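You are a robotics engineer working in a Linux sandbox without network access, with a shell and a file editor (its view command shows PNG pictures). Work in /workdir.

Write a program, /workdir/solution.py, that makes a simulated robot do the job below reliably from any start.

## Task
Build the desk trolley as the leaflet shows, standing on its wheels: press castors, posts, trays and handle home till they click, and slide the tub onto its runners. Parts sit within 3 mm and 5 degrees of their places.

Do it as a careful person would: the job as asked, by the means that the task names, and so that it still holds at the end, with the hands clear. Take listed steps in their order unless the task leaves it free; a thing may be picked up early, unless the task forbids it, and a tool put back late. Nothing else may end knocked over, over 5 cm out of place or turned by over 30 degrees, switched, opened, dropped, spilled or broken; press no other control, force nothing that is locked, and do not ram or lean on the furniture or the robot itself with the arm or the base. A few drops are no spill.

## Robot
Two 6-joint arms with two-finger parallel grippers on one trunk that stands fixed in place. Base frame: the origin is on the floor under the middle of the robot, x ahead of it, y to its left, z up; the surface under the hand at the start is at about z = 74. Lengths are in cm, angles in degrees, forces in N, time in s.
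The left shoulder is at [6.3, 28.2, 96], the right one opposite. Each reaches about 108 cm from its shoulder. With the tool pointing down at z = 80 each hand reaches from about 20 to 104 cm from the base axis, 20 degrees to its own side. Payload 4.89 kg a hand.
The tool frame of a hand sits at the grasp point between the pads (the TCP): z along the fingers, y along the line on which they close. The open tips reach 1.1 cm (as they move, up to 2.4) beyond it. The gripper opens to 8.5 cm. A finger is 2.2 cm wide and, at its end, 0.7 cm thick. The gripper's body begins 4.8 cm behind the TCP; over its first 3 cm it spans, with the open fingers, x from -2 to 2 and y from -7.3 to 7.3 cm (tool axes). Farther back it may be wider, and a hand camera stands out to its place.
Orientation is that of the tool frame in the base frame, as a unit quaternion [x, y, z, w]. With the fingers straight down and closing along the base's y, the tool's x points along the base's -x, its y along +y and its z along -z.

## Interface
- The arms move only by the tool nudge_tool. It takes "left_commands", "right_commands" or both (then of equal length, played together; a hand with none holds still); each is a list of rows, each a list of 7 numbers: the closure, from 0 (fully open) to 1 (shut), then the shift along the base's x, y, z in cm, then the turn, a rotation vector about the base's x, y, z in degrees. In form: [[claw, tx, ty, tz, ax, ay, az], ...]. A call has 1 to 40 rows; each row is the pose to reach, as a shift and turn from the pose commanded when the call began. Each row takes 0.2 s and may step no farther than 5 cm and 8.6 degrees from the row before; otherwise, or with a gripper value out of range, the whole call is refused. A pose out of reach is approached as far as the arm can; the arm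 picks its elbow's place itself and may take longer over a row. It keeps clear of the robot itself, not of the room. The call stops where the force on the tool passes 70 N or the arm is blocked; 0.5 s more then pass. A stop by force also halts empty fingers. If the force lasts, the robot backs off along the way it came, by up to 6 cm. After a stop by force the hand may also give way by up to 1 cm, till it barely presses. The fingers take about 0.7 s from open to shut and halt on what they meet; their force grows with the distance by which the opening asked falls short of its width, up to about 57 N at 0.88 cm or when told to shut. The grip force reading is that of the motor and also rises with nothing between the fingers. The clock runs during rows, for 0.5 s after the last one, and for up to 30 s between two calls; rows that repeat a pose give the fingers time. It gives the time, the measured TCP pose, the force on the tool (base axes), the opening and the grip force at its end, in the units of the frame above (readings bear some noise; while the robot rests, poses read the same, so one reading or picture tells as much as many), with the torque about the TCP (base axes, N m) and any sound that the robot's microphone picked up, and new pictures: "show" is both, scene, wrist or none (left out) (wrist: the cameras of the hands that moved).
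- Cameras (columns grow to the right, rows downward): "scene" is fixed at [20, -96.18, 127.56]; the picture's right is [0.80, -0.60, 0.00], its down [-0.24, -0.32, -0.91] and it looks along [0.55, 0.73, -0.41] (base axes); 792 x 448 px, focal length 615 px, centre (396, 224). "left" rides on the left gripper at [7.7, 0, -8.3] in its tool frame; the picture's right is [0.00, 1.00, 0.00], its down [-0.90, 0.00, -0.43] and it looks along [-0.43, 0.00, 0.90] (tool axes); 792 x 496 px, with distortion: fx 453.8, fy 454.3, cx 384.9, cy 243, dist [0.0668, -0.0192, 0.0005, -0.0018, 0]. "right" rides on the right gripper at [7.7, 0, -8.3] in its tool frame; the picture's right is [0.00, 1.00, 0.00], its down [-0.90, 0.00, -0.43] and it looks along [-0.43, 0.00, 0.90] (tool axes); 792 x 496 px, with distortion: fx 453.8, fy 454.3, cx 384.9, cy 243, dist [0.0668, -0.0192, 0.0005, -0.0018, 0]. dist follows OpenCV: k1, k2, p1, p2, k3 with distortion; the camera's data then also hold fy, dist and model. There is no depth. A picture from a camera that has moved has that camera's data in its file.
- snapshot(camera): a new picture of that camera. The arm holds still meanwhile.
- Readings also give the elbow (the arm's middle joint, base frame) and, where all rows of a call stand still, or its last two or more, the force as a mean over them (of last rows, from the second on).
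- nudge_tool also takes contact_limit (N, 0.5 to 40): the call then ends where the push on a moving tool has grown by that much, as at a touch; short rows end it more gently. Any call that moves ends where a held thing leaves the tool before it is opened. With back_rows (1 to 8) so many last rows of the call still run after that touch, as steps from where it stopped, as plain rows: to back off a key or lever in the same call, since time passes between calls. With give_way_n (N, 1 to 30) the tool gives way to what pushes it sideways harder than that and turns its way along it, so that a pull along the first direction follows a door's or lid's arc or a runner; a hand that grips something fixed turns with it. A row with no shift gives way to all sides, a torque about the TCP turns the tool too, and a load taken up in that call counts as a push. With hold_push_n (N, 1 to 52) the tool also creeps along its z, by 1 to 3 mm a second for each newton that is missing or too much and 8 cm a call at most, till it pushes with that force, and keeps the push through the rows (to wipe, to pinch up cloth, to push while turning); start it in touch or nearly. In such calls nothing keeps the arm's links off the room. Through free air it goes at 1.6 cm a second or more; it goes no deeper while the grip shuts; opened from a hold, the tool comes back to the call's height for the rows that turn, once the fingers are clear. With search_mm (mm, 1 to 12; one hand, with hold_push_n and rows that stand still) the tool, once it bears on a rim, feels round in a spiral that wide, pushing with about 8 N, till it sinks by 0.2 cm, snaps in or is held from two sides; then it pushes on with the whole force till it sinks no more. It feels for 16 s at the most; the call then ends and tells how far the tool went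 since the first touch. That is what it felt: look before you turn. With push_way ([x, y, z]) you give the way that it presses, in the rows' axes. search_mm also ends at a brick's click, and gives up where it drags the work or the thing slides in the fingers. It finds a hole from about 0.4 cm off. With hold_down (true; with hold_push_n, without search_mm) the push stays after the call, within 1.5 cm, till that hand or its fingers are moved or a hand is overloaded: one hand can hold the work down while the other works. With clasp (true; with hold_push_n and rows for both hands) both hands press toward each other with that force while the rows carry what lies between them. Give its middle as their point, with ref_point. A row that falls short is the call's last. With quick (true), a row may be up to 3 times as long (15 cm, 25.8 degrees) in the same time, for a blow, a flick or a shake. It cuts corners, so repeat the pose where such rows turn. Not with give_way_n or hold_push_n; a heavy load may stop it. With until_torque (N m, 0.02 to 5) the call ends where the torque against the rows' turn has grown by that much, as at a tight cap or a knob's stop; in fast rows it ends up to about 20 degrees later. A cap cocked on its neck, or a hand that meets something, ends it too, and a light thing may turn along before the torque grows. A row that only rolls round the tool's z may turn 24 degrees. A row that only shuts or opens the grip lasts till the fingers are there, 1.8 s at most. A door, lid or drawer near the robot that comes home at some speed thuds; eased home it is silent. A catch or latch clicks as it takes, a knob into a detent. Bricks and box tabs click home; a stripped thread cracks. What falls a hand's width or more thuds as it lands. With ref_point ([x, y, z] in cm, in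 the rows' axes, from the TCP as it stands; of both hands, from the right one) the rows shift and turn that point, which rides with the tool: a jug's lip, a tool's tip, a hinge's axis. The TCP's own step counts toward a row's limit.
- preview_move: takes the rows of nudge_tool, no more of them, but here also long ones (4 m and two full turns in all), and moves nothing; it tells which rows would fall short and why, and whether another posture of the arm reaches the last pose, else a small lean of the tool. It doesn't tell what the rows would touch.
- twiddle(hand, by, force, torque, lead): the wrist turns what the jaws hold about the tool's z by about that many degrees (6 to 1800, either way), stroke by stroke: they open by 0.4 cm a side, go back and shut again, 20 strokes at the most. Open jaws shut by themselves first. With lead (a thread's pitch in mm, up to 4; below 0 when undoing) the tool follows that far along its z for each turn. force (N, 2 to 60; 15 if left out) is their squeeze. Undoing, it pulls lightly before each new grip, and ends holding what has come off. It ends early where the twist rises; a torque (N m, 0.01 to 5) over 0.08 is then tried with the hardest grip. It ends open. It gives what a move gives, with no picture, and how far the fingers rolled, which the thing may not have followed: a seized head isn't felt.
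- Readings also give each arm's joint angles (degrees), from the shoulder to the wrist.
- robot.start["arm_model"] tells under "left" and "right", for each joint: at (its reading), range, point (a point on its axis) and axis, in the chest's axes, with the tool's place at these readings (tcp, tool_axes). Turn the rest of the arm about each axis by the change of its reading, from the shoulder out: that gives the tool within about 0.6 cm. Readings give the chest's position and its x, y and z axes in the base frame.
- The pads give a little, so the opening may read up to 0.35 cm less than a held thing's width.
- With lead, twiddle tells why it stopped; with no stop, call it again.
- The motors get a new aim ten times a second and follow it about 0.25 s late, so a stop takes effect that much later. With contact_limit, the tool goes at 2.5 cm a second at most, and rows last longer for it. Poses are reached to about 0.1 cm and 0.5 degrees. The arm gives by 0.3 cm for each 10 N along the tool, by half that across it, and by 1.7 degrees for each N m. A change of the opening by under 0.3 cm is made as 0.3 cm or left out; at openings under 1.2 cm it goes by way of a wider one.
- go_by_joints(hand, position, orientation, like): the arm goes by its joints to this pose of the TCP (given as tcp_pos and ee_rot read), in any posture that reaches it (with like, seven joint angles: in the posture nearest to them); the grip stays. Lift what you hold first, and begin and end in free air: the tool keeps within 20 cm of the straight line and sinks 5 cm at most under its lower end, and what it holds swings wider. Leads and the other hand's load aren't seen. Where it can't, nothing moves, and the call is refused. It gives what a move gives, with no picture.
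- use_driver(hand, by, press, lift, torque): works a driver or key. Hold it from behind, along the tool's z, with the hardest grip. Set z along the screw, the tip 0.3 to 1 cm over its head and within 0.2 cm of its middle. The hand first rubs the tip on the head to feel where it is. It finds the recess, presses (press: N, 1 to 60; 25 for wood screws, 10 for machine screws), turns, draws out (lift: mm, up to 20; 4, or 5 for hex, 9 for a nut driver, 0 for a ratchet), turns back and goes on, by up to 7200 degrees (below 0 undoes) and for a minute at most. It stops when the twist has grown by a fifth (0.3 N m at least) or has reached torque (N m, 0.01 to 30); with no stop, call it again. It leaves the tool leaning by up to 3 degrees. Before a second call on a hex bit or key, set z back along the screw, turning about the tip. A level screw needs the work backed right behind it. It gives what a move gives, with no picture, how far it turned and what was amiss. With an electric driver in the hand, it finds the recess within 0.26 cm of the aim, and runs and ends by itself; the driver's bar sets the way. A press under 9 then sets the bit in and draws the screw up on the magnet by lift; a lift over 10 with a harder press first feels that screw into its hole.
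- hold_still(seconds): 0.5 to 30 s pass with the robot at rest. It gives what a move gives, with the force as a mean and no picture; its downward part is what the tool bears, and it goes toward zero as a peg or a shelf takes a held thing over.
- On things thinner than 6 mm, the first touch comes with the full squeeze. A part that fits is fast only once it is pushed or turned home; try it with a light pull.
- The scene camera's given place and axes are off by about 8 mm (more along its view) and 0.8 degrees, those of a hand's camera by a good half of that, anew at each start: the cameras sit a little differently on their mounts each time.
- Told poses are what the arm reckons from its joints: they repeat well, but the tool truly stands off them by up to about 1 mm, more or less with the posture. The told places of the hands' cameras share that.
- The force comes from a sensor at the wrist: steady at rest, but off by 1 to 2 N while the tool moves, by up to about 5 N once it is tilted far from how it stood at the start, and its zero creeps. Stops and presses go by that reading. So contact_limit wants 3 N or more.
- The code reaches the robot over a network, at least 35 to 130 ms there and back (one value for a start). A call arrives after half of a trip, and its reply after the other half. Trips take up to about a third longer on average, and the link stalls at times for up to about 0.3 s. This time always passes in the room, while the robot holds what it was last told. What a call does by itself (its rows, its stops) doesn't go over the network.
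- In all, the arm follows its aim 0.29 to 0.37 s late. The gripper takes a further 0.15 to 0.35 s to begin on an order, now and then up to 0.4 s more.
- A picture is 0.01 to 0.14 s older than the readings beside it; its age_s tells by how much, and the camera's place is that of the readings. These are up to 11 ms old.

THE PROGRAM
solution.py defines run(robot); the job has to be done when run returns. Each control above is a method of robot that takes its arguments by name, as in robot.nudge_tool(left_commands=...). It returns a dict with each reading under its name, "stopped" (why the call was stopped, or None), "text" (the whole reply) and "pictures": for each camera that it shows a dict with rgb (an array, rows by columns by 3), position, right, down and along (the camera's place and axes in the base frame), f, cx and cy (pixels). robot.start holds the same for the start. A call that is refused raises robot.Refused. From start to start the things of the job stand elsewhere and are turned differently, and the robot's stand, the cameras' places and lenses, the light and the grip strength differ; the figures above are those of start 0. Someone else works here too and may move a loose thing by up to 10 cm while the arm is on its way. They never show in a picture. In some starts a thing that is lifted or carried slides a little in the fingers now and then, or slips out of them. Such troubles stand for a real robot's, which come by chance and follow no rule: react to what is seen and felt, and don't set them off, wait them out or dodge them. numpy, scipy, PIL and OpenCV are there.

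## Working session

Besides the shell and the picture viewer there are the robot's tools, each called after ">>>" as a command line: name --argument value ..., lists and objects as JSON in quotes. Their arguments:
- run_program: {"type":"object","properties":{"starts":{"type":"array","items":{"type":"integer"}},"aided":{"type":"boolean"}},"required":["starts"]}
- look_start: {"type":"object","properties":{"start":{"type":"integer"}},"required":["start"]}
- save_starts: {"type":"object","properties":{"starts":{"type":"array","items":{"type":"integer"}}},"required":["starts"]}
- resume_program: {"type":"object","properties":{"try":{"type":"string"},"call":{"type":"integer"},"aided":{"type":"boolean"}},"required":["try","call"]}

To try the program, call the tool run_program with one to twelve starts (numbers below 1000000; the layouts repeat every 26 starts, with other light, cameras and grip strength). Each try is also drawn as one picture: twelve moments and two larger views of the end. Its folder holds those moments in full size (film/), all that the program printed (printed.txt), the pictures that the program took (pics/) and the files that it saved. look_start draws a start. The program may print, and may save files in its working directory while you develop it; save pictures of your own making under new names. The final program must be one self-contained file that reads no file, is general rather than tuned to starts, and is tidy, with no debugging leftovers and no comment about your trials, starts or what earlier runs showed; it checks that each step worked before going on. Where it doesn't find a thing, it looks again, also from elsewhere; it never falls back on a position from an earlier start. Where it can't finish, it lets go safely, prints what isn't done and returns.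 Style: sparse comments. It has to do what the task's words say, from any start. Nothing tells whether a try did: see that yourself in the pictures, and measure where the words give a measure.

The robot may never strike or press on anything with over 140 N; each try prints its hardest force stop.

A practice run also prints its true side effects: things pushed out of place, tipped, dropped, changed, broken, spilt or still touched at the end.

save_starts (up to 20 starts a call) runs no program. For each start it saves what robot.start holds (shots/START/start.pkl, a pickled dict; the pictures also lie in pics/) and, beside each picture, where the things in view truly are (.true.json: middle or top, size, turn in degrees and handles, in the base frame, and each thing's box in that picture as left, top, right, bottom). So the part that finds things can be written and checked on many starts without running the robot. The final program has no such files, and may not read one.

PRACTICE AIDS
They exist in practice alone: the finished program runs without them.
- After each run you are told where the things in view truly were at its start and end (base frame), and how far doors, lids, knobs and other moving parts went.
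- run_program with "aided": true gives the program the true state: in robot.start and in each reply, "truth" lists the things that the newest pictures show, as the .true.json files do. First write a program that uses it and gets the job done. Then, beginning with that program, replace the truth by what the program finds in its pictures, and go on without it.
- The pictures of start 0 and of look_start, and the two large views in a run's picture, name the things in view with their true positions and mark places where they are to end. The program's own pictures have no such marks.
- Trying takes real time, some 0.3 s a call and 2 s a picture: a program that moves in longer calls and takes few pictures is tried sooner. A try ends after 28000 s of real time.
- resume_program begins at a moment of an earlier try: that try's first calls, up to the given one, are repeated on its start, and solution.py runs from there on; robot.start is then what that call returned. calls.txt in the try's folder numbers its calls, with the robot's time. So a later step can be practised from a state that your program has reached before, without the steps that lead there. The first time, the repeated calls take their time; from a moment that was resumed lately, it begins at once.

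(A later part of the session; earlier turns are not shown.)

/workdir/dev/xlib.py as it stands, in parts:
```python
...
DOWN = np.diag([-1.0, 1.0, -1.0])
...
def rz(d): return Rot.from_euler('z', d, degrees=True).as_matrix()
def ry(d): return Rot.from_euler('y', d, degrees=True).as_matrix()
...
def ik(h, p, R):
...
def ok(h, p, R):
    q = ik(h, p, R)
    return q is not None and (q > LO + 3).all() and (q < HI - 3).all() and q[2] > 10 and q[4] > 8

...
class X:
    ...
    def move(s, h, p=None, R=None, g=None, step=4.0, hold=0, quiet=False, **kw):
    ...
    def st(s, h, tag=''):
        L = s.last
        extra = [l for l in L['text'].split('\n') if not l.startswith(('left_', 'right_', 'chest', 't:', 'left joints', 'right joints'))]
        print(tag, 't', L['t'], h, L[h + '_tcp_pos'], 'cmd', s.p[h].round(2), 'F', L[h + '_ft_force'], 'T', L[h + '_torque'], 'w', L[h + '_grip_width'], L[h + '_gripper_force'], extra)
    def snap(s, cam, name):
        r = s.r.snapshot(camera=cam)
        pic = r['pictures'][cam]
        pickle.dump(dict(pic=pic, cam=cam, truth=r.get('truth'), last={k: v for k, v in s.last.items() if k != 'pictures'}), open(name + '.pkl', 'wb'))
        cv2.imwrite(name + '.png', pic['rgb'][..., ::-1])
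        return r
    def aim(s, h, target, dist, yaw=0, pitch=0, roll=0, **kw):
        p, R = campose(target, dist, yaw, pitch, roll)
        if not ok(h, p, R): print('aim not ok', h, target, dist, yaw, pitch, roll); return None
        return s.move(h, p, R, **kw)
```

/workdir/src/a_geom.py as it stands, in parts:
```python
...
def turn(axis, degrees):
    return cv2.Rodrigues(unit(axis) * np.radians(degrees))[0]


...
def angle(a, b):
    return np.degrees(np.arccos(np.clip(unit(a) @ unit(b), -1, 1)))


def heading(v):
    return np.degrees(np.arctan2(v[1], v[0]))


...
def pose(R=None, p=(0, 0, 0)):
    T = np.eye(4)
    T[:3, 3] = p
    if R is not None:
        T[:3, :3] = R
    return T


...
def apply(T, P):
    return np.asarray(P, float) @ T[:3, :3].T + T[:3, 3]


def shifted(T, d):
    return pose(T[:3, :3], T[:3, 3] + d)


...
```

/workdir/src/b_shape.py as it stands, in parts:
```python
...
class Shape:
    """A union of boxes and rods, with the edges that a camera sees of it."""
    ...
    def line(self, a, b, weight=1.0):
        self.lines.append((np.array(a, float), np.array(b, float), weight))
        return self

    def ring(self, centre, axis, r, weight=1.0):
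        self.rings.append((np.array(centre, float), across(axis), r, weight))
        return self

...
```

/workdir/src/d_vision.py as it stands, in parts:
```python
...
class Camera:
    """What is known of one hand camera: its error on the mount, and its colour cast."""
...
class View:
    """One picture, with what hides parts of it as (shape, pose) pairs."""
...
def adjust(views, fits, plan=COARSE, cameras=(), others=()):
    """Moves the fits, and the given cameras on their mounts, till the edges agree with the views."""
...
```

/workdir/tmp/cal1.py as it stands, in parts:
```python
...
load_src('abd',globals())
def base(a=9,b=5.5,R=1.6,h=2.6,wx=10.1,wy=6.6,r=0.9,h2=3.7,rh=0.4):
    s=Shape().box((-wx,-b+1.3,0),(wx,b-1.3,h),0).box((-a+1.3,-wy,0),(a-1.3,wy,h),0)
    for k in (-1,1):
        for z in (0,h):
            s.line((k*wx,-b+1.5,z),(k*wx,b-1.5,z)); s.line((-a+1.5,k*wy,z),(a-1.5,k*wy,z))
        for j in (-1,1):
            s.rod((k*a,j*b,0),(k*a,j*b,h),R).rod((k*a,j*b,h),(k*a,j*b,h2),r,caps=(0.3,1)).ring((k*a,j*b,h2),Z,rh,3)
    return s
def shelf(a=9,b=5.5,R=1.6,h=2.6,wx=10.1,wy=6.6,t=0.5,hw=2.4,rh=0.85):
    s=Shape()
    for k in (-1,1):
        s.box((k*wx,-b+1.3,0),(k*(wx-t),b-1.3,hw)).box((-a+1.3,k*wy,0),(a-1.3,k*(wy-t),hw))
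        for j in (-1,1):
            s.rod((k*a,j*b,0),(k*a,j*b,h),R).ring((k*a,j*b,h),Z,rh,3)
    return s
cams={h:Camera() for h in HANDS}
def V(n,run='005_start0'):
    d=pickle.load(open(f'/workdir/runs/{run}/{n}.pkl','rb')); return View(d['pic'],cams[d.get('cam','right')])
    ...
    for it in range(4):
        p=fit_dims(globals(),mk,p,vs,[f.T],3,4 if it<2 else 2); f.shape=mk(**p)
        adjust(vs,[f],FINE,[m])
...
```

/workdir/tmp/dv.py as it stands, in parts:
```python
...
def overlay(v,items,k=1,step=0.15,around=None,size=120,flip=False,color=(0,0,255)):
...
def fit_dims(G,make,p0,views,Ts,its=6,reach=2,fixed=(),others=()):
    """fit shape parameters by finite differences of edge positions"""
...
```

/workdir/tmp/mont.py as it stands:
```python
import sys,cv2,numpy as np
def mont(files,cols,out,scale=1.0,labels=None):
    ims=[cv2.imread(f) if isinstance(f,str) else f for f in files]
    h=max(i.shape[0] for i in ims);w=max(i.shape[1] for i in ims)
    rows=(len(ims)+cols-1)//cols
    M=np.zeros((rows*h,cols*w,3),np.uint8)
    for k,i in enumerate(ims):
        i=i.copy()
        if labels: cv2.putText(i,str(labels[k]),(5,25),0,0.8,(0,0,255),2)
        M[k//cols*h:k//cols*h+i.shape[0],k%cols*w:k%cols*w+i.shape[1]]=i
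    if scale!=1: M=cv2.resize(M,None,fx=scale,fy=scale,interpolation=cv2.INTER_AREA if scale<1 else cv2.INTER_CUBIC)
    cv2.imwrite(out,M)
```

View /workdir/tmp/a.png

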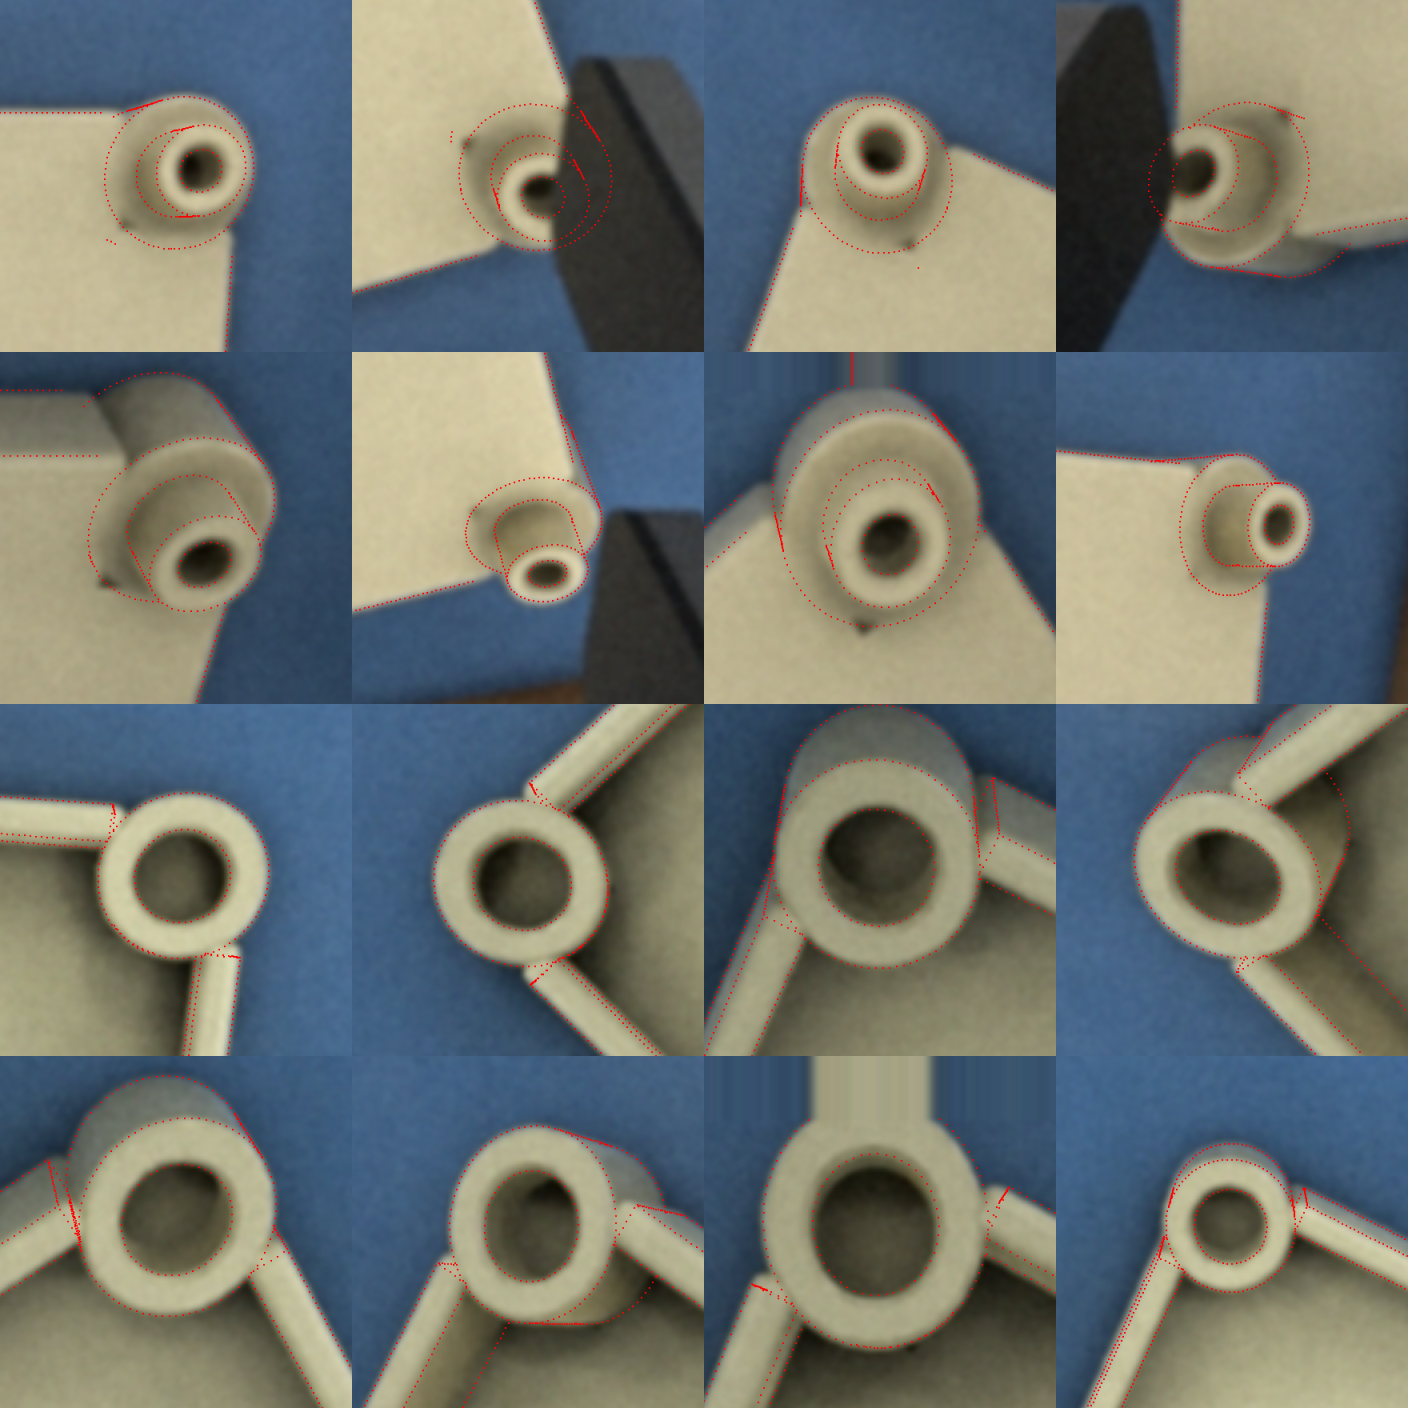

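```bash
cd /workdir/tmp; sed -i 's/a=9,b=5.5,R=1.6,h=2.6,wx=10.1,wy=6.6/a=9.2,b=5.7,R=1.42,h=2.6,wx=10.35,wy=6.85/; s/p=fit_dims(globals(),mk,p,vs,\[f.T\],3,4 if it<2 else 2)/p=fit_dims(globals(),mk,p,vs,[f.T],2,3 if it<2 else 2,fixed=("a","b","h"))/; s/r=0.9,h2=3.7,rh=0.4/r=0.82,h2=3.9,rh=0.38/; s/t=0.5,hw=2.4,rh=0.85/t=0.6,hw=2.55,rh=0.8/' cal1.py; time python3 cal1.py
```

```text
right {'a': 9.2, 'b': 5.7, 'R': 1.438, 'h': 2.6, 'wx': 10.339, 'wy': 6.847, 'r': 0.816, 'h2': 3.923, 'rh': 0.384} 0.7691499184368343 [ 81.385 -11.479  73.949] [ -0.085   0.018 -90.004] cam [ 0.477  0.428 -0.948] [-0.316  0.398 -0.174]
   [-0.029 -0.006 -0.04 ] 0.81
   [-0.005 -0.026  0.035] 0.79
   [-0.003 -0.     0.026] 0.85
   [ 0.015 -0.004 -0.025] 0.83
   [-0.001  0.016 -0.027] 0.78
   [0.033 0.011 0.028] 0.84
   [ 0.021 -0.009 -0.003] 0.82
   [ 0.025 -0.013  0.013] 0.75
   [-0.006  0.014 -0.006] 0.62
   [-0.017  0.014  0.033] 0.87
   [-0.047 -0.018  0.031] 0.86
left {'a': 9.2, 'b': 5.7, 'R': 1.429, 'h': 2.6, 'wx': 10.344, 'wy': 6.857, 't': 0.641, 'hw': 2.549, 'rh': 0.802} 0.8131492692231094 [92.59  26.901 73.796] [ -0.157   0.088 -25.818] cam [0.27  0.476 0.814] [-0.413  0.152 -0.125]
   [ 0.01   0.022 -0.003] 0.79
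   [-0.001  0.023  0.022] 0.81
   [-0.005  0.036 -0.024] 0.84
   [ 0.003 -0.022  0.003] 0.86
   [-0.008 -0.004 -0.001] 0.86
   [0.003 0.017 0.005] 0.84
   [-0.001 -0.021 -0.019] 0.8
   [-0.01  -0.033  0.026] 0.86
   [-0.    -0.007  0.003] 0.84
real	0m21.928s
user	0m21.971s
sys	0m0.222s
```

```bash
cd /workdir/tmp; cat > m1.py <<'E'
from cal1 import *
import inspect
c=pickle.load(open('cal0.pkl','rb'))
for h in HANDS: cams[h].error=c[h]
def dflt(mk): return {k:v.default for k,v in inspect.signature(mk).parameters.items()}
def castor(L=1.15,rs=0.33,rc=0.75,tc=0.35,rn=0.6,rn2=0.75,ox=1.0,oz=2.6,R=1.7,w=1.4,ri=1.05,ro=1.4):
    s=Shape().rod((0,0,-L),(0,0,0),rs,caps=(1,0)).rod((0,0,0),(0,0,tc),rc).rod((0,0,tc),(0,0,oz-1.0),rn,caps=(0,0),r_end=rn2)
    s.rod((ox,-w,oz),(ox,w,oz),R,caps=(1,1))
    for k in (-1,1): s.ring((ox,k*w,oz),Y,ri,2).ring((ox,k*w,oz),Y,ro,2)
    return s
def CT(c,yaw,tilt): 
    R=turn(Z,yaw)@turn(Y,tilt); return pose(R,np.array(c)+R[:,2]*0.4)
if __name__=='__main__':
  vs=[V(f'side{i}') for i in range(4)]+[V('cast0','004_start0'),V('base1','004_start0')]
  p=dflt(castor)
  fs=[Fit(castor(),CT(c,y,52),[.5,.5,.3,3,3,5],(BLACK,GREY)) for c,y in (([65.4,-22.8,74.7],-5),([68.8,-17.8,74.7],-5),([63.5,-16.3,74.7],-46))]
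  for it in range(6):
    p=fit_dims(globals(),castor,p,vs,[f.T for f in fs],3,(10,7,5,4,3,2)[it],others=[(f.shape,f.T) for f in fs[:0]])
    for f in fs: f.shape=castor(**p)
    if it>0: adjust(vs,fs,FINE)
  print({k:round(float(v),3) for k,v in p.items()})
  for f in fs: print(f.T[:3,3],angle(f.T[:3,2],Z),heading(f.T[:3,2]),f.score,apply(f.T,(p['ox'],0,p['oz'])))
  mont([overlay(v,[(f.shape,f.T) for f in fs],3,0.15,apply(fs[k].T,(0.5,0,1.5)),200,True) for v,k in ((vs[0],2),(vs[1],2),(vs[1],0),(vs[2],2),(vs[3],0),(vs[4],2))],3,'a.png')
E
time python3 m1.py
```

```text
{'L': 1.082, 'rs': 0.374, 'rc': 0.727, 'tc': 0.355, 'rn': 0.7, 'rn2': 0.546, 'ox': 0.982, 'oz': 2.545, 'R': 1.596, 'w': 1.32, 'ri': 1.199, 'ro': 1.23}
[ 65.788 -22.809  74.996] 51.70233061451628 -5.192771830341002 0.5752984275107793 [ 68.384 -23.047  75.803]
[ 69.089 -17.841  75.001] 52.535592869292536 -4.35847953237834 0.628693157127531 [ 71.696 -18.066  75.771]
[ 63.721 -16.492  74.987] 51.0180203682004 -46.0532983536393 0.5361528591515816 [ 65.519 -18.364  75.825]
real	0m15.421s
user	0m15.478s
sys	0m0.156s
```

View /workdir/tmp/a.png

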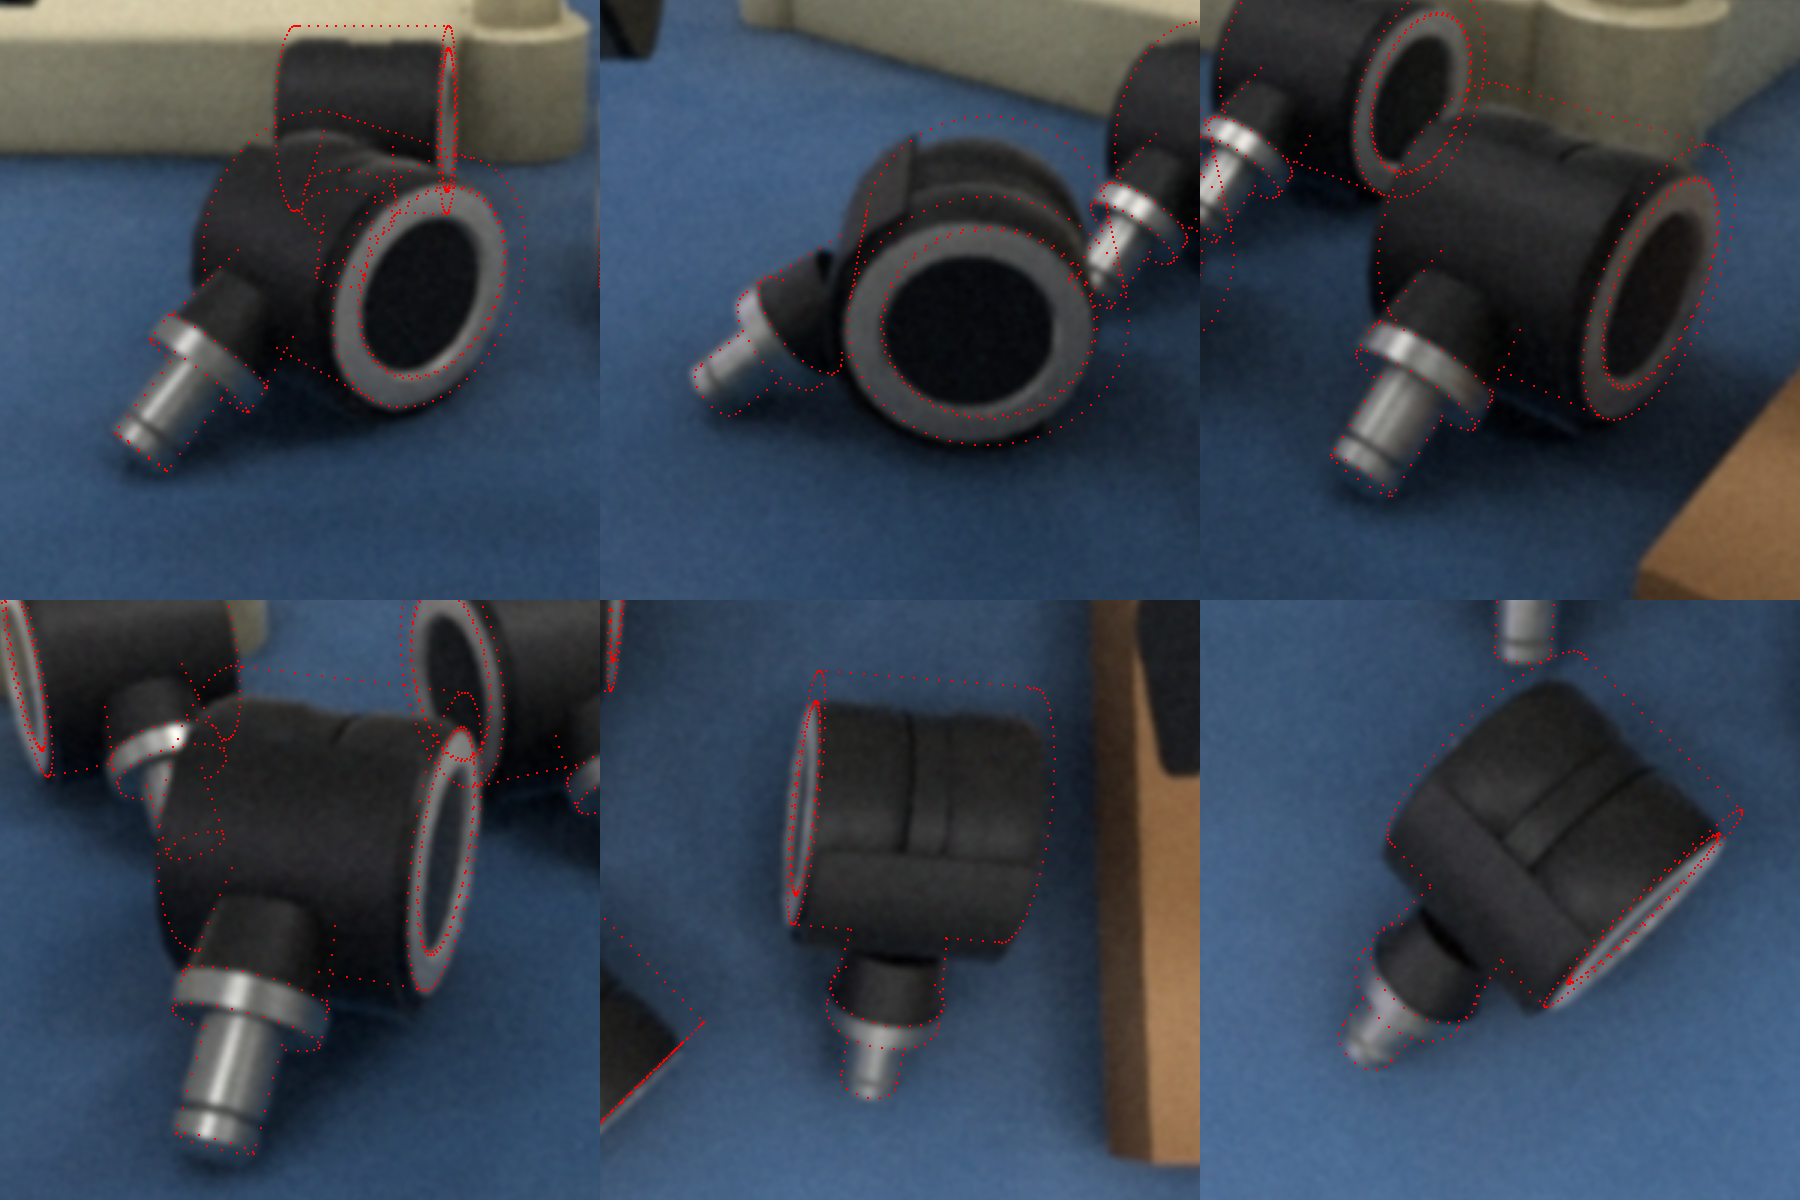

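```bash
cd /workdir/tmp; cat > m2.py <<'E'
from m1 import *
def castor(L=1.15,rs=0.36,rc=0.73,tc=0.33,rn=0.7,rn2=0.55,ox=1.0,oz=2.35,R=1.5,w=1.3,ri=1.03,hx=0.95,hz=2.12,hr=1.5,hw=1.25):
    s=Shape().rod((0,0,-L),(0,0,0),rs,caps=(1,0)).rod((0,0,0),(0,0,tc),rc).rod((0,0,tc),(0,0,1.3),rn,caps=(0,0),r_end=rn2)
    s.rod((ox,-w,oz),(ox,w,oz),R,caps=(1.5,1.5))
    s.rod((hx,-hw,hz),(hx,hw,hz),hr,caps=(.3,.3))
    for k in (-1,1): s.ring((ox,k*w,oz),Y,ri,2)
    return s
vs=[V(f'side{i}') for i in range(4)]+[V('cast0','004_start0'),V('base1','004_start0')]
p=dflt(castor)
fs=[Fit(castor(),CT(c,y,52),[.5,.5,.3,3,3,5],(BLACK,GREY)) for c,y in (([65.45,-22.8,74.7],-5),([68.8,-17.8,74.7],-5),([63.5,-16.3,74.7],-46))]
for it in range(6):
    adjust(vs,fs,FINE)
    p=fit_dims(globals(),castor,p,vs,[f.T for f in fs],2,(4,4,3,3,3,2)[it])
    for f in fs: f.shape=castor(**p)
print({k:round(float(v),3) for k,v in p.items()})
for f in fs: print(f.T[:3,3],angle(f.T[:3,2],Z),heading(f.T[:3,2]),f.score,apply(f.T,(p['ox'],0,p['oz'])))
ims=[overlay(v,[(f.shape,f.T) for f in fs],2.5,0.15,apply(fs[k].T,(0.5,0,1.5)),200,True) for v,k in ((vs[1],2),(vs[2],2),(vs[3],0))]

def handle(b=5.7,L=1.5,rp=0.75,rc=1.05,hc=1.0,r=0.85,x1=0,z1=1.6,x2=1.6,z2=3.7,x3=2.2,z3=4.6,y3=5.3,x4=2.5,z4=5.0,y4=4.2):
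    s=Shape()
    for k in (-1,1):
        s.rod((0,k*b,0),(0,k*b,hc),rc,caps=(1,.5))
        pts=[(0,k*b,hc),(x1,k*b,z1),(x2,k*b,z2),(x3,k*y3,z3),(x4,k*y4,z4)]
        for a,c in zip(pts,pts[1:]): s.rod(a,c,r,caps=(0,0))
    s.rod((x4,-y4,z4),(x4,y4,z4),r,caps=(0,0))
    return s
vs=[V(f'lft{i}') for i in range(3)]+[V(f'cal_right{i}') for i in (0,4,5)]
p=dflt(handle)
T=pose(turn(Z,-94)@turn(Y,2),(74.65,8.3,75.95))
f=Fit(handle(),T,[.5,.5,.1,.1,2,3])
for it in range(6):
    adjust(vs,[f],NEAR if it==0 else FINE)
    p=fit_dims(globals(),handle,p,vs,[f.T],2,(8,6,4,3,3,2)[it],fixed=('b',))
    f.shape=handle(**p)
print({k:round(float(v),3) for k,v in p.items()}); print(f.T,f.score)
ims+=[overlay(v,[(f.shape,f.T)],1.5,0.15,apply(f.T,(1,0,2.5)),333,True) for v in vs[:3]]
mont(ims,3,'a.png')
E
time python3 m2.py
```

```text
{'L': 1.096, 'rs': 0.386, 'rc': 0.736, 'tc': 0.339, 'rn': 0.692, 'rn2': 0.6, 'ox': 0.883, 'oz': 2.34, 'R': 1.422, 'w': 1.33, 'ri': 0.956, 'hx': 0.928, 'hz': 2.217, 'hr': 1.514, 'hw': 1.329}
[ 65.806 -22.801  74.982] 52.48641970594193 -5.566169950374458 0.6966519649740033 [ 68.187 -23.051  75.707]
[ 69.117 -17.81   74.978] 52.73905302387427 -4.6397383393347 0.6978662652004373 [ 71.505 -18.026  75.692]
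[ 63.725 -16.48   74.991] 51.97968934617516 -46.70536922555406 0.7043092600476912 [ 65.367 -18.213  75.737]
{'b': 5.7, 'L': 1.5, 'rp': 0.75, 'rc': 1.013, 'hc': 1.081, 'r': 0.801, 'x1': -0.175, 'z1': 1.95, 'x2': 1.516, 'z2': 3.931, 'x3': 2.243, 'z3': 4.287, 'y3': 5.3, 'x4': 2.429, 'z4': 4.812, 'y4': 4.248}
[[-0.07   0.998  0.002 74.624]
 [-0.997 -0.07  -0.035  8.518]
 [-0.035 -0.004  0.999 76.011]
 [ 0.     0.     0.     1.   ]] 0.6055276982633138
real	0m17.294s
user	0m17.292s
sys	0m0.134s
```

View /workdir/tmp/a.png

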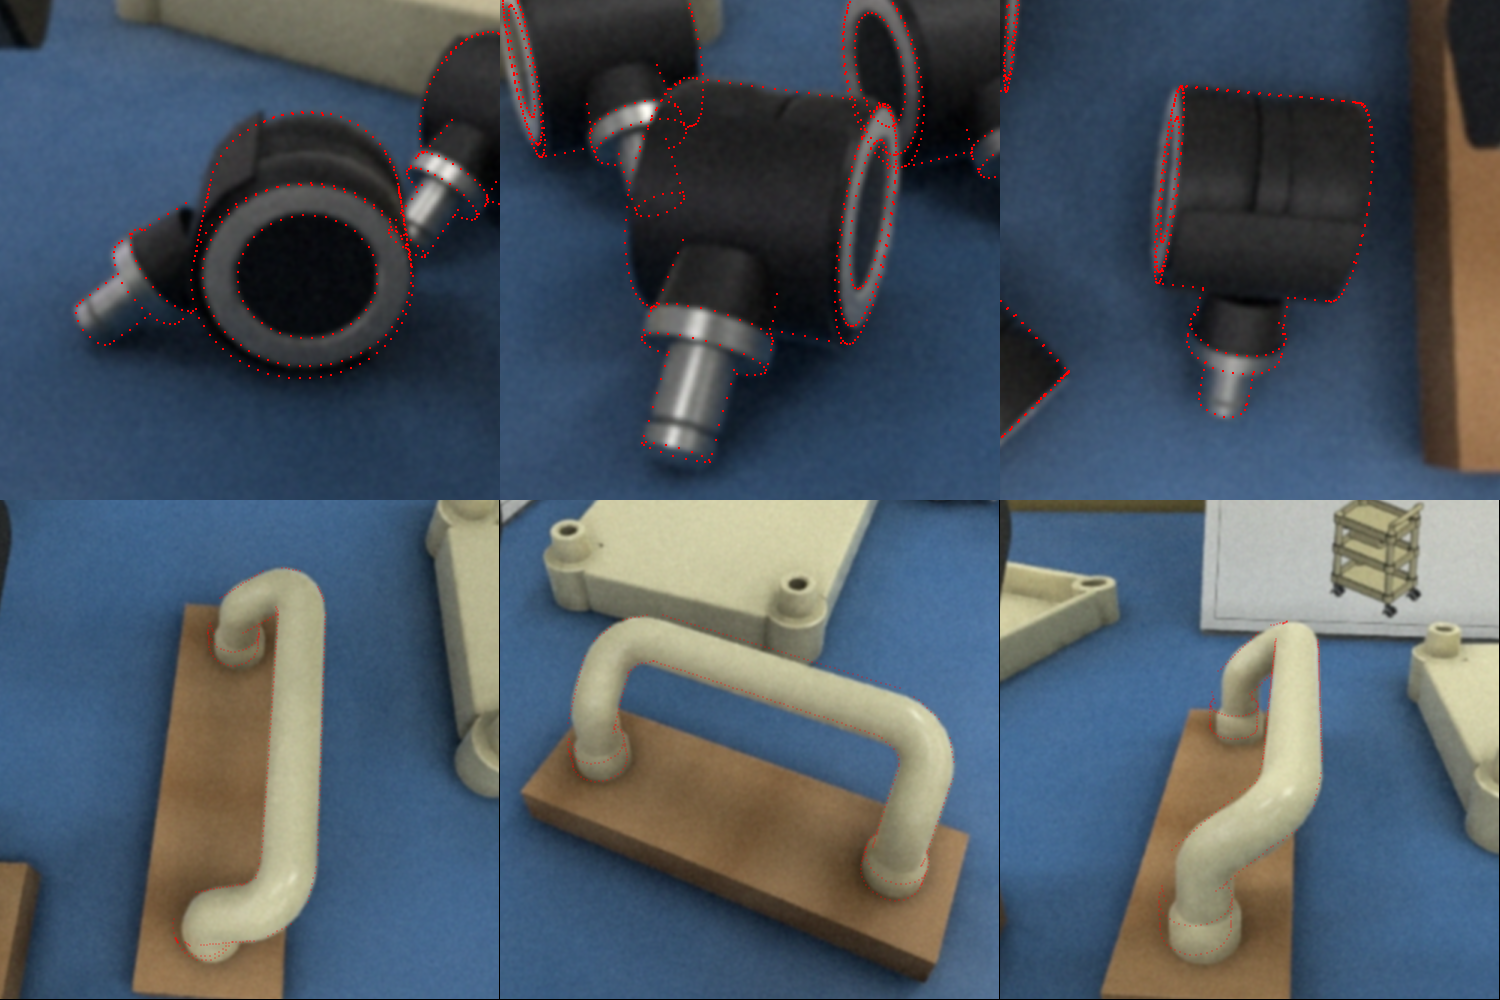

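```bash
cd /workdir
cat > dev/xb.sh <<'E'
#!/bin/bash
# experiment build: src parts + xlib + given file
cd /workdir; cat src/a_*.py src/b_*.py src/d_*.py > solution.py; sed 's/class X:/class XX:/' dev/xlib.py >> solution.py; cat dev/xm.py $1 >> solution.py
E
chmod +x dev/xb.sh
cat > dev/xm.py <<'E'
np.set_printoptions(precision=2,suppress=True,linewidth=160)
def m_base(a=9.2,b=5.7,R=1.43,h=2.6,wx=10.34,wy=6.85,r=0.82,h2=3.92,rh=0.384):
    s=Shape().box((-wx,-b+1.3,0),(wx,b-1.3,h),0).box((-a+1.3,-wy,0),(a-1.3,wy,h),0)
    for k in (-1,1):
        for z in (0,h):
            s.line((k*wx,-b+1.5,z),(k*wx,b-1.5,z)); s.line((-a+1.5,k*wy,z),(a-1.5,k*wy,z))
        for j in (-1,1):
            s.rod((k*a,j*b,0),(k*a,j*b,h),R).rod((k*a,j*b,h),(k*a,j*b,h2),r,caps=(0.3,1)).ring((k*a,j*b,h2),Z,rh,3)
    return s
def m_shelf(a=9.2,b=5.7,R=1.43,h=2.6,wx=10.34,wy=6.85,t=0.64,hw=2.55,rh=0.8):
    s=Shape()
    for k in (-1,1):
        s.box((k*wx,-b+1.3,0),(k*(wx-t),b-1.3,hw)).box((-a+1.3,k*wy,0),(a-1.3,k*(wy-t),hw))
        for j in (-1,1):
            s.rod((k*a,j*b,0),(k*a,j*b,h),R).ring((k*a,j*b,h),Z,rh,3)
    return s
def m_castor(L=1.1,rs=0.38,rc=0.735,tc=0.34,rn=0.69,rn2=0.6,ox=.885,oz=2.34,R=1.425,w=1.33,ri=.956,hx=0.92,hz=2.22,hr=1.52,hw=1.32):
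    s=Shape().rod((0,0,-L),(0,0,0),rs,caps=(1,0)).rod((0,0,0),(0,0,tc),rc).rod((0,0,tc),(0,0,1.3),rn,caps=(0,0),r_end=rn2)
    s.rod((ox,-w,oz),(ox,w,oz),R,caps=(1.5,1.5))
    s.rod((hx,-hw,hz),(hx,hw,hz),hr,caps=(.3,.3))
    for k in (-1,1): s.ring((ox,k*w,oz),Y,ri,2)
    return s
def CT(c,yaw,tilt=52.3):
    R=turn(Z,yaw)@turn(Y,tilt); return pose(R,np.array(c)+R[:,2]*0.4)
cams={h:Camera() for h in HANDS}
for h,e in pickle.load(open('/workdir/tmp/cal0.pkl','rb')).items(): cams[h].error=e
def look(x,h,name):
    return View(x.snap(h,name)['pictures'][h],cams[h])
def tool(x,h): return pose(Rot.from_quat(x.last[h+'_ee_rot']).as_matrix(),x.last[h+'_tcp_pos'])
def go(x,h,T,**kw): return x.move(h,T[:3,3],T[:3,:3],**kw)
def claw(w): return float(np.clip(1-w/8.52,0,1))
E
cat > dev/e1.py <<'E'
def run(robot):
    x=XX(robot); h='right'
    x.move('left',[52,40,110],DOWN)
    x.move(h,[60,-8,100],DOWN)
    x.aim('left',[60,-8,107],30,-90,80,hold=2)
    look(x,'left','g_side0')
    x.move(h,[60,-8,100],rz(90)@DOWN)
    for k,g in enumerate((0,0.25,0.5,0.7,0.85,1)):
        x.move(h,g=g,hold=6); x.st(h); look(x,'left',f'g_front{k}'); look(x,'right',f'g_own{k}')
    x.move(h,[60,-8,100],rz(-90)@DOWN,g=0.5); look(x,'left','g_back')
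    x.move(h,[60,-8,100],DOWN); look(x,'left','g_side1')
    for i in range(4):
        x.last=robot.hold_still(seconds=0.5); x.st(h); print(x.last['right_ee_rot'],robot.snapshot(camera=h)['pictures'][h]['position'])
    x.move('left',[52,35,105],DOWN)
    x.move(h,g=0)
    c=Fit(m_castor(),CT([84.3,-33.4,74.7],143),[.5,.5,.1,1,1,5],(BLACK,GREY))
    x.aim(h,[83,-32,75.7],18,0,10); v1=look(x,h,'c0')
    x.aim(h,[83,-32,75.7],18,40,35); v2=look(x,h,'c1')
    adjust([v1,v2],[c],FINE); print(c.T,c.score)
    a=26
    Gc=pose(ry(-(52.3-a))@rz(180)@DOWN,(0.885,0,2.34)); Gc=Gc@pose(None,(0,0,-1.0))
    G=c.T@Gc
    if ik(h,G[:3,3],G[:3,:3]) is None or not ok(h,G[:3,3],G[:3,:3]): print('flip')
    Gc=Gc@pose(rz(180)); G=c.T@Gc
    print(G,ik(h,G[:3,3],G[:3,:3]))
    go(x,h,shifted(G,[0,0,8]),g=claw(4.5)); go(x,h,G,step=2,hold=1); x.st(h,'at')
    look(x,h,'c2')
    x.move(h,g=1,hold=5); x.st(h,'grip')
    held=inv(tool(x,h))@c.T
    go(x,h,shifted(G,[0,0,8])); x.st(h,'lift'); v=look(x,h,'c3')
    f=adjust([v],[Fit(c.shape,tool(x,h)@held,[.3,.3,.3,1,5,1],axes=G[:3,:3])],FINE); print('inhand',inv(tool(x,h))@f.T,held,f.score,f.error)
    hole=np.array([81.385-5.7,-11.479-9.2,73.95+3.92])
    for yaw in (0,90,180,270):
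        Tt=pose(rz(yaw),hole)@inv(held); print(yaw,Tt[:3,2],ok(h,Tt[:3,3],Tt[:3,:3]))
    Tt=pose(rz(0),hole)@inv(held)
    go(x,h,shifted(Tt,[0,0,6])); go(x,h,shifted(Tt,[0,0,1.5]),hold=2); x.st(h,'above'); look(x,h,'c4')
    for dz in (1.2,1.0,0.8,0.6,0.4,0.2,0,-0.2,-0.4,-0.6,-0.8,-1.0):
        go(x,h,shifted(Tt,[0,0,dz]),hold=2); x.st(h,f'dz {dz}')
        if x.last[h+'_ft_force'][2]>40: break
    look(x,h,'c5')
    x.move(h,g=claw(4.5),hold=4); x.st(h,'open'); x.move(h,x.p[h]+[0,0,6]); r=x.snap(h,'c6'); print(r['truth'])
E
dev/xb.sh dev/e1.py
```

```text
(no output)
```

>>> run_program --starts '[0]' --aided true

```text
start 0: the program ran to its end; ended at 89 s after 68 calls; force stops 0; side effects: none; picture: runs/006_start0/film.png
truly, at the start (base frame, cm): desk trolley base middle [81.5, -11.5, 75.3], turned -90.0 degrees; small hanging tub middle [68.2, -46.8, 75.8], turned -91.0 degrees; small castor middle [65.5, -22.8, 74.7], turned -5.0 degrees; small castor middle [68.9, -17.8, 74.7], turned -5.0 degrees; small castor middle [84.4, -33.4, 74.7], turned 143.0 degrees; small castor middle [63.6, -16.3, 74.7], turned -46.0 degrees; short post middle [64.3, 33.3, 79.5], turned -92.0 degrees; short post middle [64.1, 28.3, 79.5], turned -92.0 degrees; short post middle [63.9, 23.3, 79.5], turned -92.0 degrees; short post middle [63.7, 18.3, 79.5], turned -92.0 degrees; desk trolley shelf middle [92.6, 27.0, 75.3], turned -26.0 degrees; desk trolley top middle [93.9, -50.8, 75.8], turned 162.0 degrees; small push handle middle [74.6, 7.1, 78.3], turned -94.0 degrees; short post middle [69.7, 33.1, 79.5], turned -92.0 degrees; short post middle [69.5, 28.1, 79.5], turned -92.0 degrees; short post middle [69.3, 23.1, 79.5], turned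 -92.0 degrees
truly, at the end (base frame, cm): desk trolley base middle [81.5, -11.5, 75.3], turned -90.0 degrees; small hanging tub middle [68.2, -46.8, 75.8], turned -91.0 degrees; small castor middle [65.5, -22.8, 74.7], turned -5.0 degrees; small castor middle [68.9, -17.8, 74.7], turned -5.0 degrees; small castor middle [77.5, -22.3, 76.8], turned 165.0 degrees; small castor middle [63.6, -16.3, 74.7], turned -46.0 degrees; short post middle [64.3, 33.3, 79.5], turned -92.0 degrees; short post middle [64.1, 28.3, 79.5], turned -92.0 degrees; short post middle [63.9, 23.3, 79.5], turned -92.0 degrees; short post middle [63.7, 18.3, 79.5], turned -92.0 degrees; desk trolley shelf middle [92.6, 27.0, 75.3], turned -26.0 degrees; desk trolley top middle [93.9, -50.8, 75.8], turned 162.0 degrees; small push handle middle [74.6, 7.1, 78.3], turned -94.0 degrees; short post middle [69.7, 33.1, 79.5], turned -92.0 degrees; short post middle [69.5, 28.1, 79.5], turned -92.0 degrees; short post middle [69.3, 23.1, 79.5], turned -92.0 degrees
1 -20.67  80.27] F [7.4, -1.5, 26.0] T [0.07, -0.01, 0.04] w 2.71 56.6 []
dz -1.0 t 85.3 right [76.44, -20.66, 81.68] cmd [ 76.11 -20.67  80.07] F [8.1, -1.5, 29.3] T [0.06, -0.02, 0.03] w 2.71 56.6 []
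open t 88.0 right [76.44, -20.65, 81.68] cmd [ 76.11 -20.67  80.07] F [1.3, -0.2, 1.0] T [0.08, 0.22, 0.03] w 4.44 0.0 []
[{'name': 'desk trolley base', 'centre': [81.5, -11.5, 75.3], 'size': [21.2, 14.2, 2.6], 'yaw': -90.0, 'tilt': 180, 'foot_top_z': [74.0, 76.6]}, {'name': 'small hanging tub', 'centre': [68.2, -46.8, 75.8], 'size': [13.2, 12.4, 3.6], 'yaw': -91.0, 'tilt': 0, 'foot_top_z': [74.0, 77.6]}, {'name': 'small castor', 'centre': [65.5, -22.8, 74.7], 'size': [1.5, 1.5, 1.5], 'yaw': -5.0, 'tilt': 52, 'foot_top_z': [73.6, 75.7]}, {'name': 'small castor', 'centre': [68.9, -17.8, 74.7], 'size': [1.5, 1.5, 1.5], 'yaw': -5.0, 'tilt': 52, 'foot_top_z': [73.6, 75.7]}, {'name': 'small castor', 'centre': [77.5, -22.3, 76.8], 'size': [1.5, 1.5, 1.5], 'yaw': 165.0, 'tilt': 112, 'foot_top_z': [75.8, 77.8]}, {'name': 'small castor', 'centre': [63.6, -16.3, 74.7], 'size': [1.5, 1.5, 1.5], 'yaw': -46.0, 'tilt': 52, 'foot_top_z': [73.6, 75.7]}, {'name': 'short post', 'centre': [64.3, 33.3, 79.5], 'size': [2.0, 2.0, 9.7], 'yaw': -92.0, 'tilt': 0, 'foot_top_z': [74.6, 84.3]}, {'name': 'short post', 'centre': [64.1, 28.3, 79.5], 'size': [2.0, 2.0, 9.7], 'yaw': -92.0, 'tilt': 0, 'foot_top_z': [74.6, 84.3]}, {'name': 'short post', 'centre': [63.9, 23.3, 79.5], 'size': [2.0, 2.0, 9.7], 'yaw': -92.0, 'tilt': 0, 'foot_top_z': [74.6, 84.3]}, {'name': 'short post', 'centre': [63.7, 18.3, 79.5], 'size': [2.0, 2.0, 9.7], 'yaw': -92.0, 'tilt': 0, 'foot_top_z': [74.6, 84.3]}, {'name': 'desk trolley shelf', 'centre': [92.6, 27.0, 75.3], 'size': [21.2, 14.2, 2.6], 'yaw': -26.0, 'tilt': 0, 'foot_top_z': [74.0, 76.6]}, {'name': 'desk trolley top', 'centre': [93.9, -50.8, 75.8], 'size': [21.2, 14.2, 3.7], 'yaw': 162.0, 'tilt': 0, 'foot_top_z': [74.0, 77.7]}, {'name': 'small push handle', 'centre':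 [74.6, 7.1, 78.3], 'size': [4.5, 13.6, 7.3], 'yaw': -94.0, 'tilt': 2, 'foot_top_z': [74.5, 82.0]}, {'name': 'short post', 'centre': [69.7, 33.1, 79.5], 'size': [2.0, 2.0, 9.7], 'yaw': -92.0, 'tilt': 0, 'foot_top_z': [74.6, 84.3]}, {'name': 'short post', 'centre': [69.5, 28.1, 79.5], 'size': [2.0, 2.0, 9.7], 'yaw': -92.0, 'tilt': 0, 'foot_top_z': [74.6, 84.3]}, {'name': 'short post', 'centre': [69.3, 23.1, 79.5], 'size': [2.0, 2.0, 9.7], 'yaw': -92.0, 'tilt': 0, 'foot_top_z': [74.6, 84.3]}]
```

```bash
cd /workdir; cut -c1-200 runs/006_start0/printed.txt | head -70; cd tmp; python3 -c "
from dv import *
d='../runs/006_start0/'
mont([cv2.imread(d+f'{i}.png')[::-1,::-1] for i in ('c2','c3','c4','c5','g_side0','g_front0','g_front2','g_front5','g_back')],3,'a.png',0.8)
"
```

```text
 t 12.8 right [59.99, -7.96, 100.04] cmd [ 60.  -8. 100.] F [-0.5, 0.6, 0.4] T [-0.07, -0.07, 0.0] w 8.52 0.0 []
 t 15.5 right [59.99, -7.96, 99.94] cmd [ 60.  -8. 100.] F [-0.1, 0.4, 0.0] T [-0.03, -0.01, 0.0] w 6.43 0.1 []
 t 18.5 right [59.99, -7.96, 99.94] cmd [ 60.  -8. 100.] F [-0.1, 0.4, 0.1] T [-0.04, -0.02, 0.0] w 4.25 0.1 []
 t 21.3 right [59.99, -7.96, 99.94] cmd [ 60.  -8. 100.] F [-0.1, 0.4, 0.0] T [-0.04, -0.02, 0.01] w 2.52 0.2 []
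 t 24.1 right [59.99, -7.96, 99.95] cmd [ 60.  -8. 100.] F [-0.2, 0.4, -0.2] T [-0.04, -0.04, 0.0] w 1.25 0.1 []
 t 26.8 right [59.99, -7.96, 99.95] cmd [ 60.  -8. 100.] F [-0.1, 0.4, 0.0] T [-0.05, -0.01, 0.0] w 0.0 42.0 []
 t 38.4 right [60.02, -8.05, 100.02] cmd [ 60.  -8. 100.] F [-0.4, 1.0, -0.5] T [-0.13, -0.06, -0.01] w 4.27 0.0 []
[-0.002, 1.0, 0.001, 0.002] [ 52.26  -8.06 108.34]
 t 39.5 right [60.02, -8.05, 100.02] cmd [ 60.  -8. 100.] F [-0.5, 0.8, -0.4] T [-0.1, -0.06, -0.01] w 4.27 0.1 []
[-0.002, 1.0, 0.001, 0.002] [ 52.26  -8.06 108.34]
 t 40.6 right [60.02, -8.05, 100.02] cmd [ 60.  -8. 100.] F [-0.4, 0.9, -0.4] T [-0.12, -0.06, -0.01] w 4.27 0.1 []
[-0.002, 1.0, 0.001, 0.002] [ 52.26  -8.06 108.34]
 t 41.8 right [60.02, -8.05, 100.02] cmd [ 60.  -8. 100.] F [-0.2, 0.9, -0.3] T [-0.12, -0.03, -0.01] w 4.27 0.2 []
[-0.002, 1.0, 0.001, 0.002] [ 52.26  -8.06 108.34]
[[ -0.5   -0.6   -0.63  84.03]
 [  0.38  -0.8    0.47 -33.17]
 [ -0.78  -0.     0.62  75.07]
 [  0.     0.     0.     1.  ]] 0.702605349648679
[[  0.72  -0.6    0.34  81.78]
 [ -0.54  -0.8   -0.25 -31.5 ]
 [  0.42  -0.    -0.91  76.74]
 [  0.     0.     0.     1.  ]] [   2.68   48.98   88.03  157.07  105.45 -143.23]
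at t 58.6 right [81.81, -31.53, 76.7] cmd [ 81.78 -31.5   76.74] F [2.2, 0.0, 1.0] T [0.07, 0.34, -0.1] w 4.51 0.1 []
grip t 61.2 right [81.81, -31.53, 76.73] cmd [ 81.78 -31.5   76.74] F [2.3, 0.2, 1.2] T [0.06, 0.32, -0.09] w 2.71 56.5 []
lift t 62.3 right [81.79, -31.55, 84.7] cmd [ 81.78 -31.5   84.74] F [2.0, -0.1, 1.1] T [0.09, 0.32, -0.1] w 2.71 56.6 []
inhand [[-0.9   0.01 -0.43  1.83]
 [ 0.01  1.    0.   -0.03]
 [ 0.43  0.   -0.9   2.62]
 [ 0.    0.    0.    1.  ]] [[-0.9  -0.   -0.44  1.8 ]
 [ 0.    1.   -0.   -0.  ]
 [ 0.44 -0.   -0.9   2.68]
 [ 0.    0.    0.    1.  ]] 0.326283046131171 [0.05 0.04 0.17 0.04 0.06 0.01]
0 [ 0.44 -0.   -0.9 ] True
90 [ 0.    0.44 -0.9 ] True
180 [-0.44  0.   -0.9 ] False
270 [-0.   -0.44 -0.9 ] True
above t 69.7 right [76.07, -20.67, 82.54] cmd [ 76.11 -20.67  82.57] F [1.2, -0.4, 0.5] T [0.1, 0.2, 0.05] w 2.71 56.9 []
dz 1.2 t 71.1 right [76.08, -20.69, 82.2] cmd [ 76.11 -20.67  82.27] F [0.8, -1.1, 0.7] T [0.18, 0.16, 0.1] w 2.71 56.9 []
dz 1.0 t 72.4 right [76.06, -20.68, 82.01] cmd [ 76.11 -20.67  82.07] F [1.8, -0.4, 0.6] T [0.08, 0.28, 0.04] w 2.71 56.6 []
dz 0.8 t 73.7 right [76.08, -20.67, 81.77] cmd [ 76.11 -20.67  81.87] F [1.5, -0.2, 0.7] T [0.06, 0.25, 0.02] w 2.71 56.4 []
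dz 0.6 t 75.0 right [76.1, -20.67, 81.74] cmd [ 76.11 -20.67  81.67] F [1.8, -0.4, 3.2] T [0.07, 0.21, 0.03] w 2.71 56.8 []
dz 0.4 t 76.3 right [76.14, -20.68, 81.75] cmd [ 76.11 -20.67  81.47] F [2.5, -0.5, 6.8] T [0.06, 0.21, 0.02] w 2.71 56.9 []
dz 0.2 t 77.6 right [76.2, -20.67, 81.75] cmd [ 76.11 -20.67  81.27] F [2.7, -0.6, 10.6] T [0.11, 0.1, 0.06] w 2.71 56.7 []
dz 0 t 78.9 right [76.19, -20.67, 81.75] cmd [ 76.11 -20.67  81.07] F [3.1, -0.5, 14.1] T [0.09, 0.1, 0.04] w 2.71 56.6 []
dz -0.2 t 80.2 right [76.29, -20.66, 81.71] cmd [ 76.11 -20.67  80.87] F [3.8, -0.4, 17.0] T [0.08, 0.06, 0.03] w 2.71 56.5 []
dz -0.4 t 81.4 right [76.33, -20.65, 81.7] cmd [ 76.11 -20.67  80.67] F [4.8, -1.7, 20.6] T [0.05, 0.01, 0.03] w 2.71 57.3 []
dz -0.6 t 82.7 right [76.4, -20.66, 81.69] cmd [ 76.11 -20.67  80.47] F [6.4, -1.5, 23.5] T [0.01, 0.01, 0.01] w 2.71 56.6 []
dz -0.8 t 84.0 right [76.4, -20.66, 81.69] cmd [ 76.11 -20.67  80.27] F [7.4, -1.5, 26.0] T [0.07, -0.01, 0.04] w 2.71 56.6 []
dz -1.0 t 85.3 right [76.44, -20.66, 81.68] cmd [ 76.11 -20.67  80.07] F [8.1, -1.5, 29.3] T [0.06, -0.02, 0.03] w 2.71 56.6 []
open t 88.0 right [76.44, -20.65, 81.68] cmd [ 76.11 -20.67  80.07] F [1.3, -0.2, 1.0] T [0.08, 0.22, 0.03] w 4.44 0.0 []
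[{'name': 'desk trolley base', 'centre': [81.5, -11.5, 75.3], 'size': [21.2, 14.2, 2.6], 'yaw': -90.0, 'tilt': 180, 'foot_top_z': [74.0, 76.6]}, {'name': 'small hanging tub', 'centre': [68.2, -46.8, 7
```

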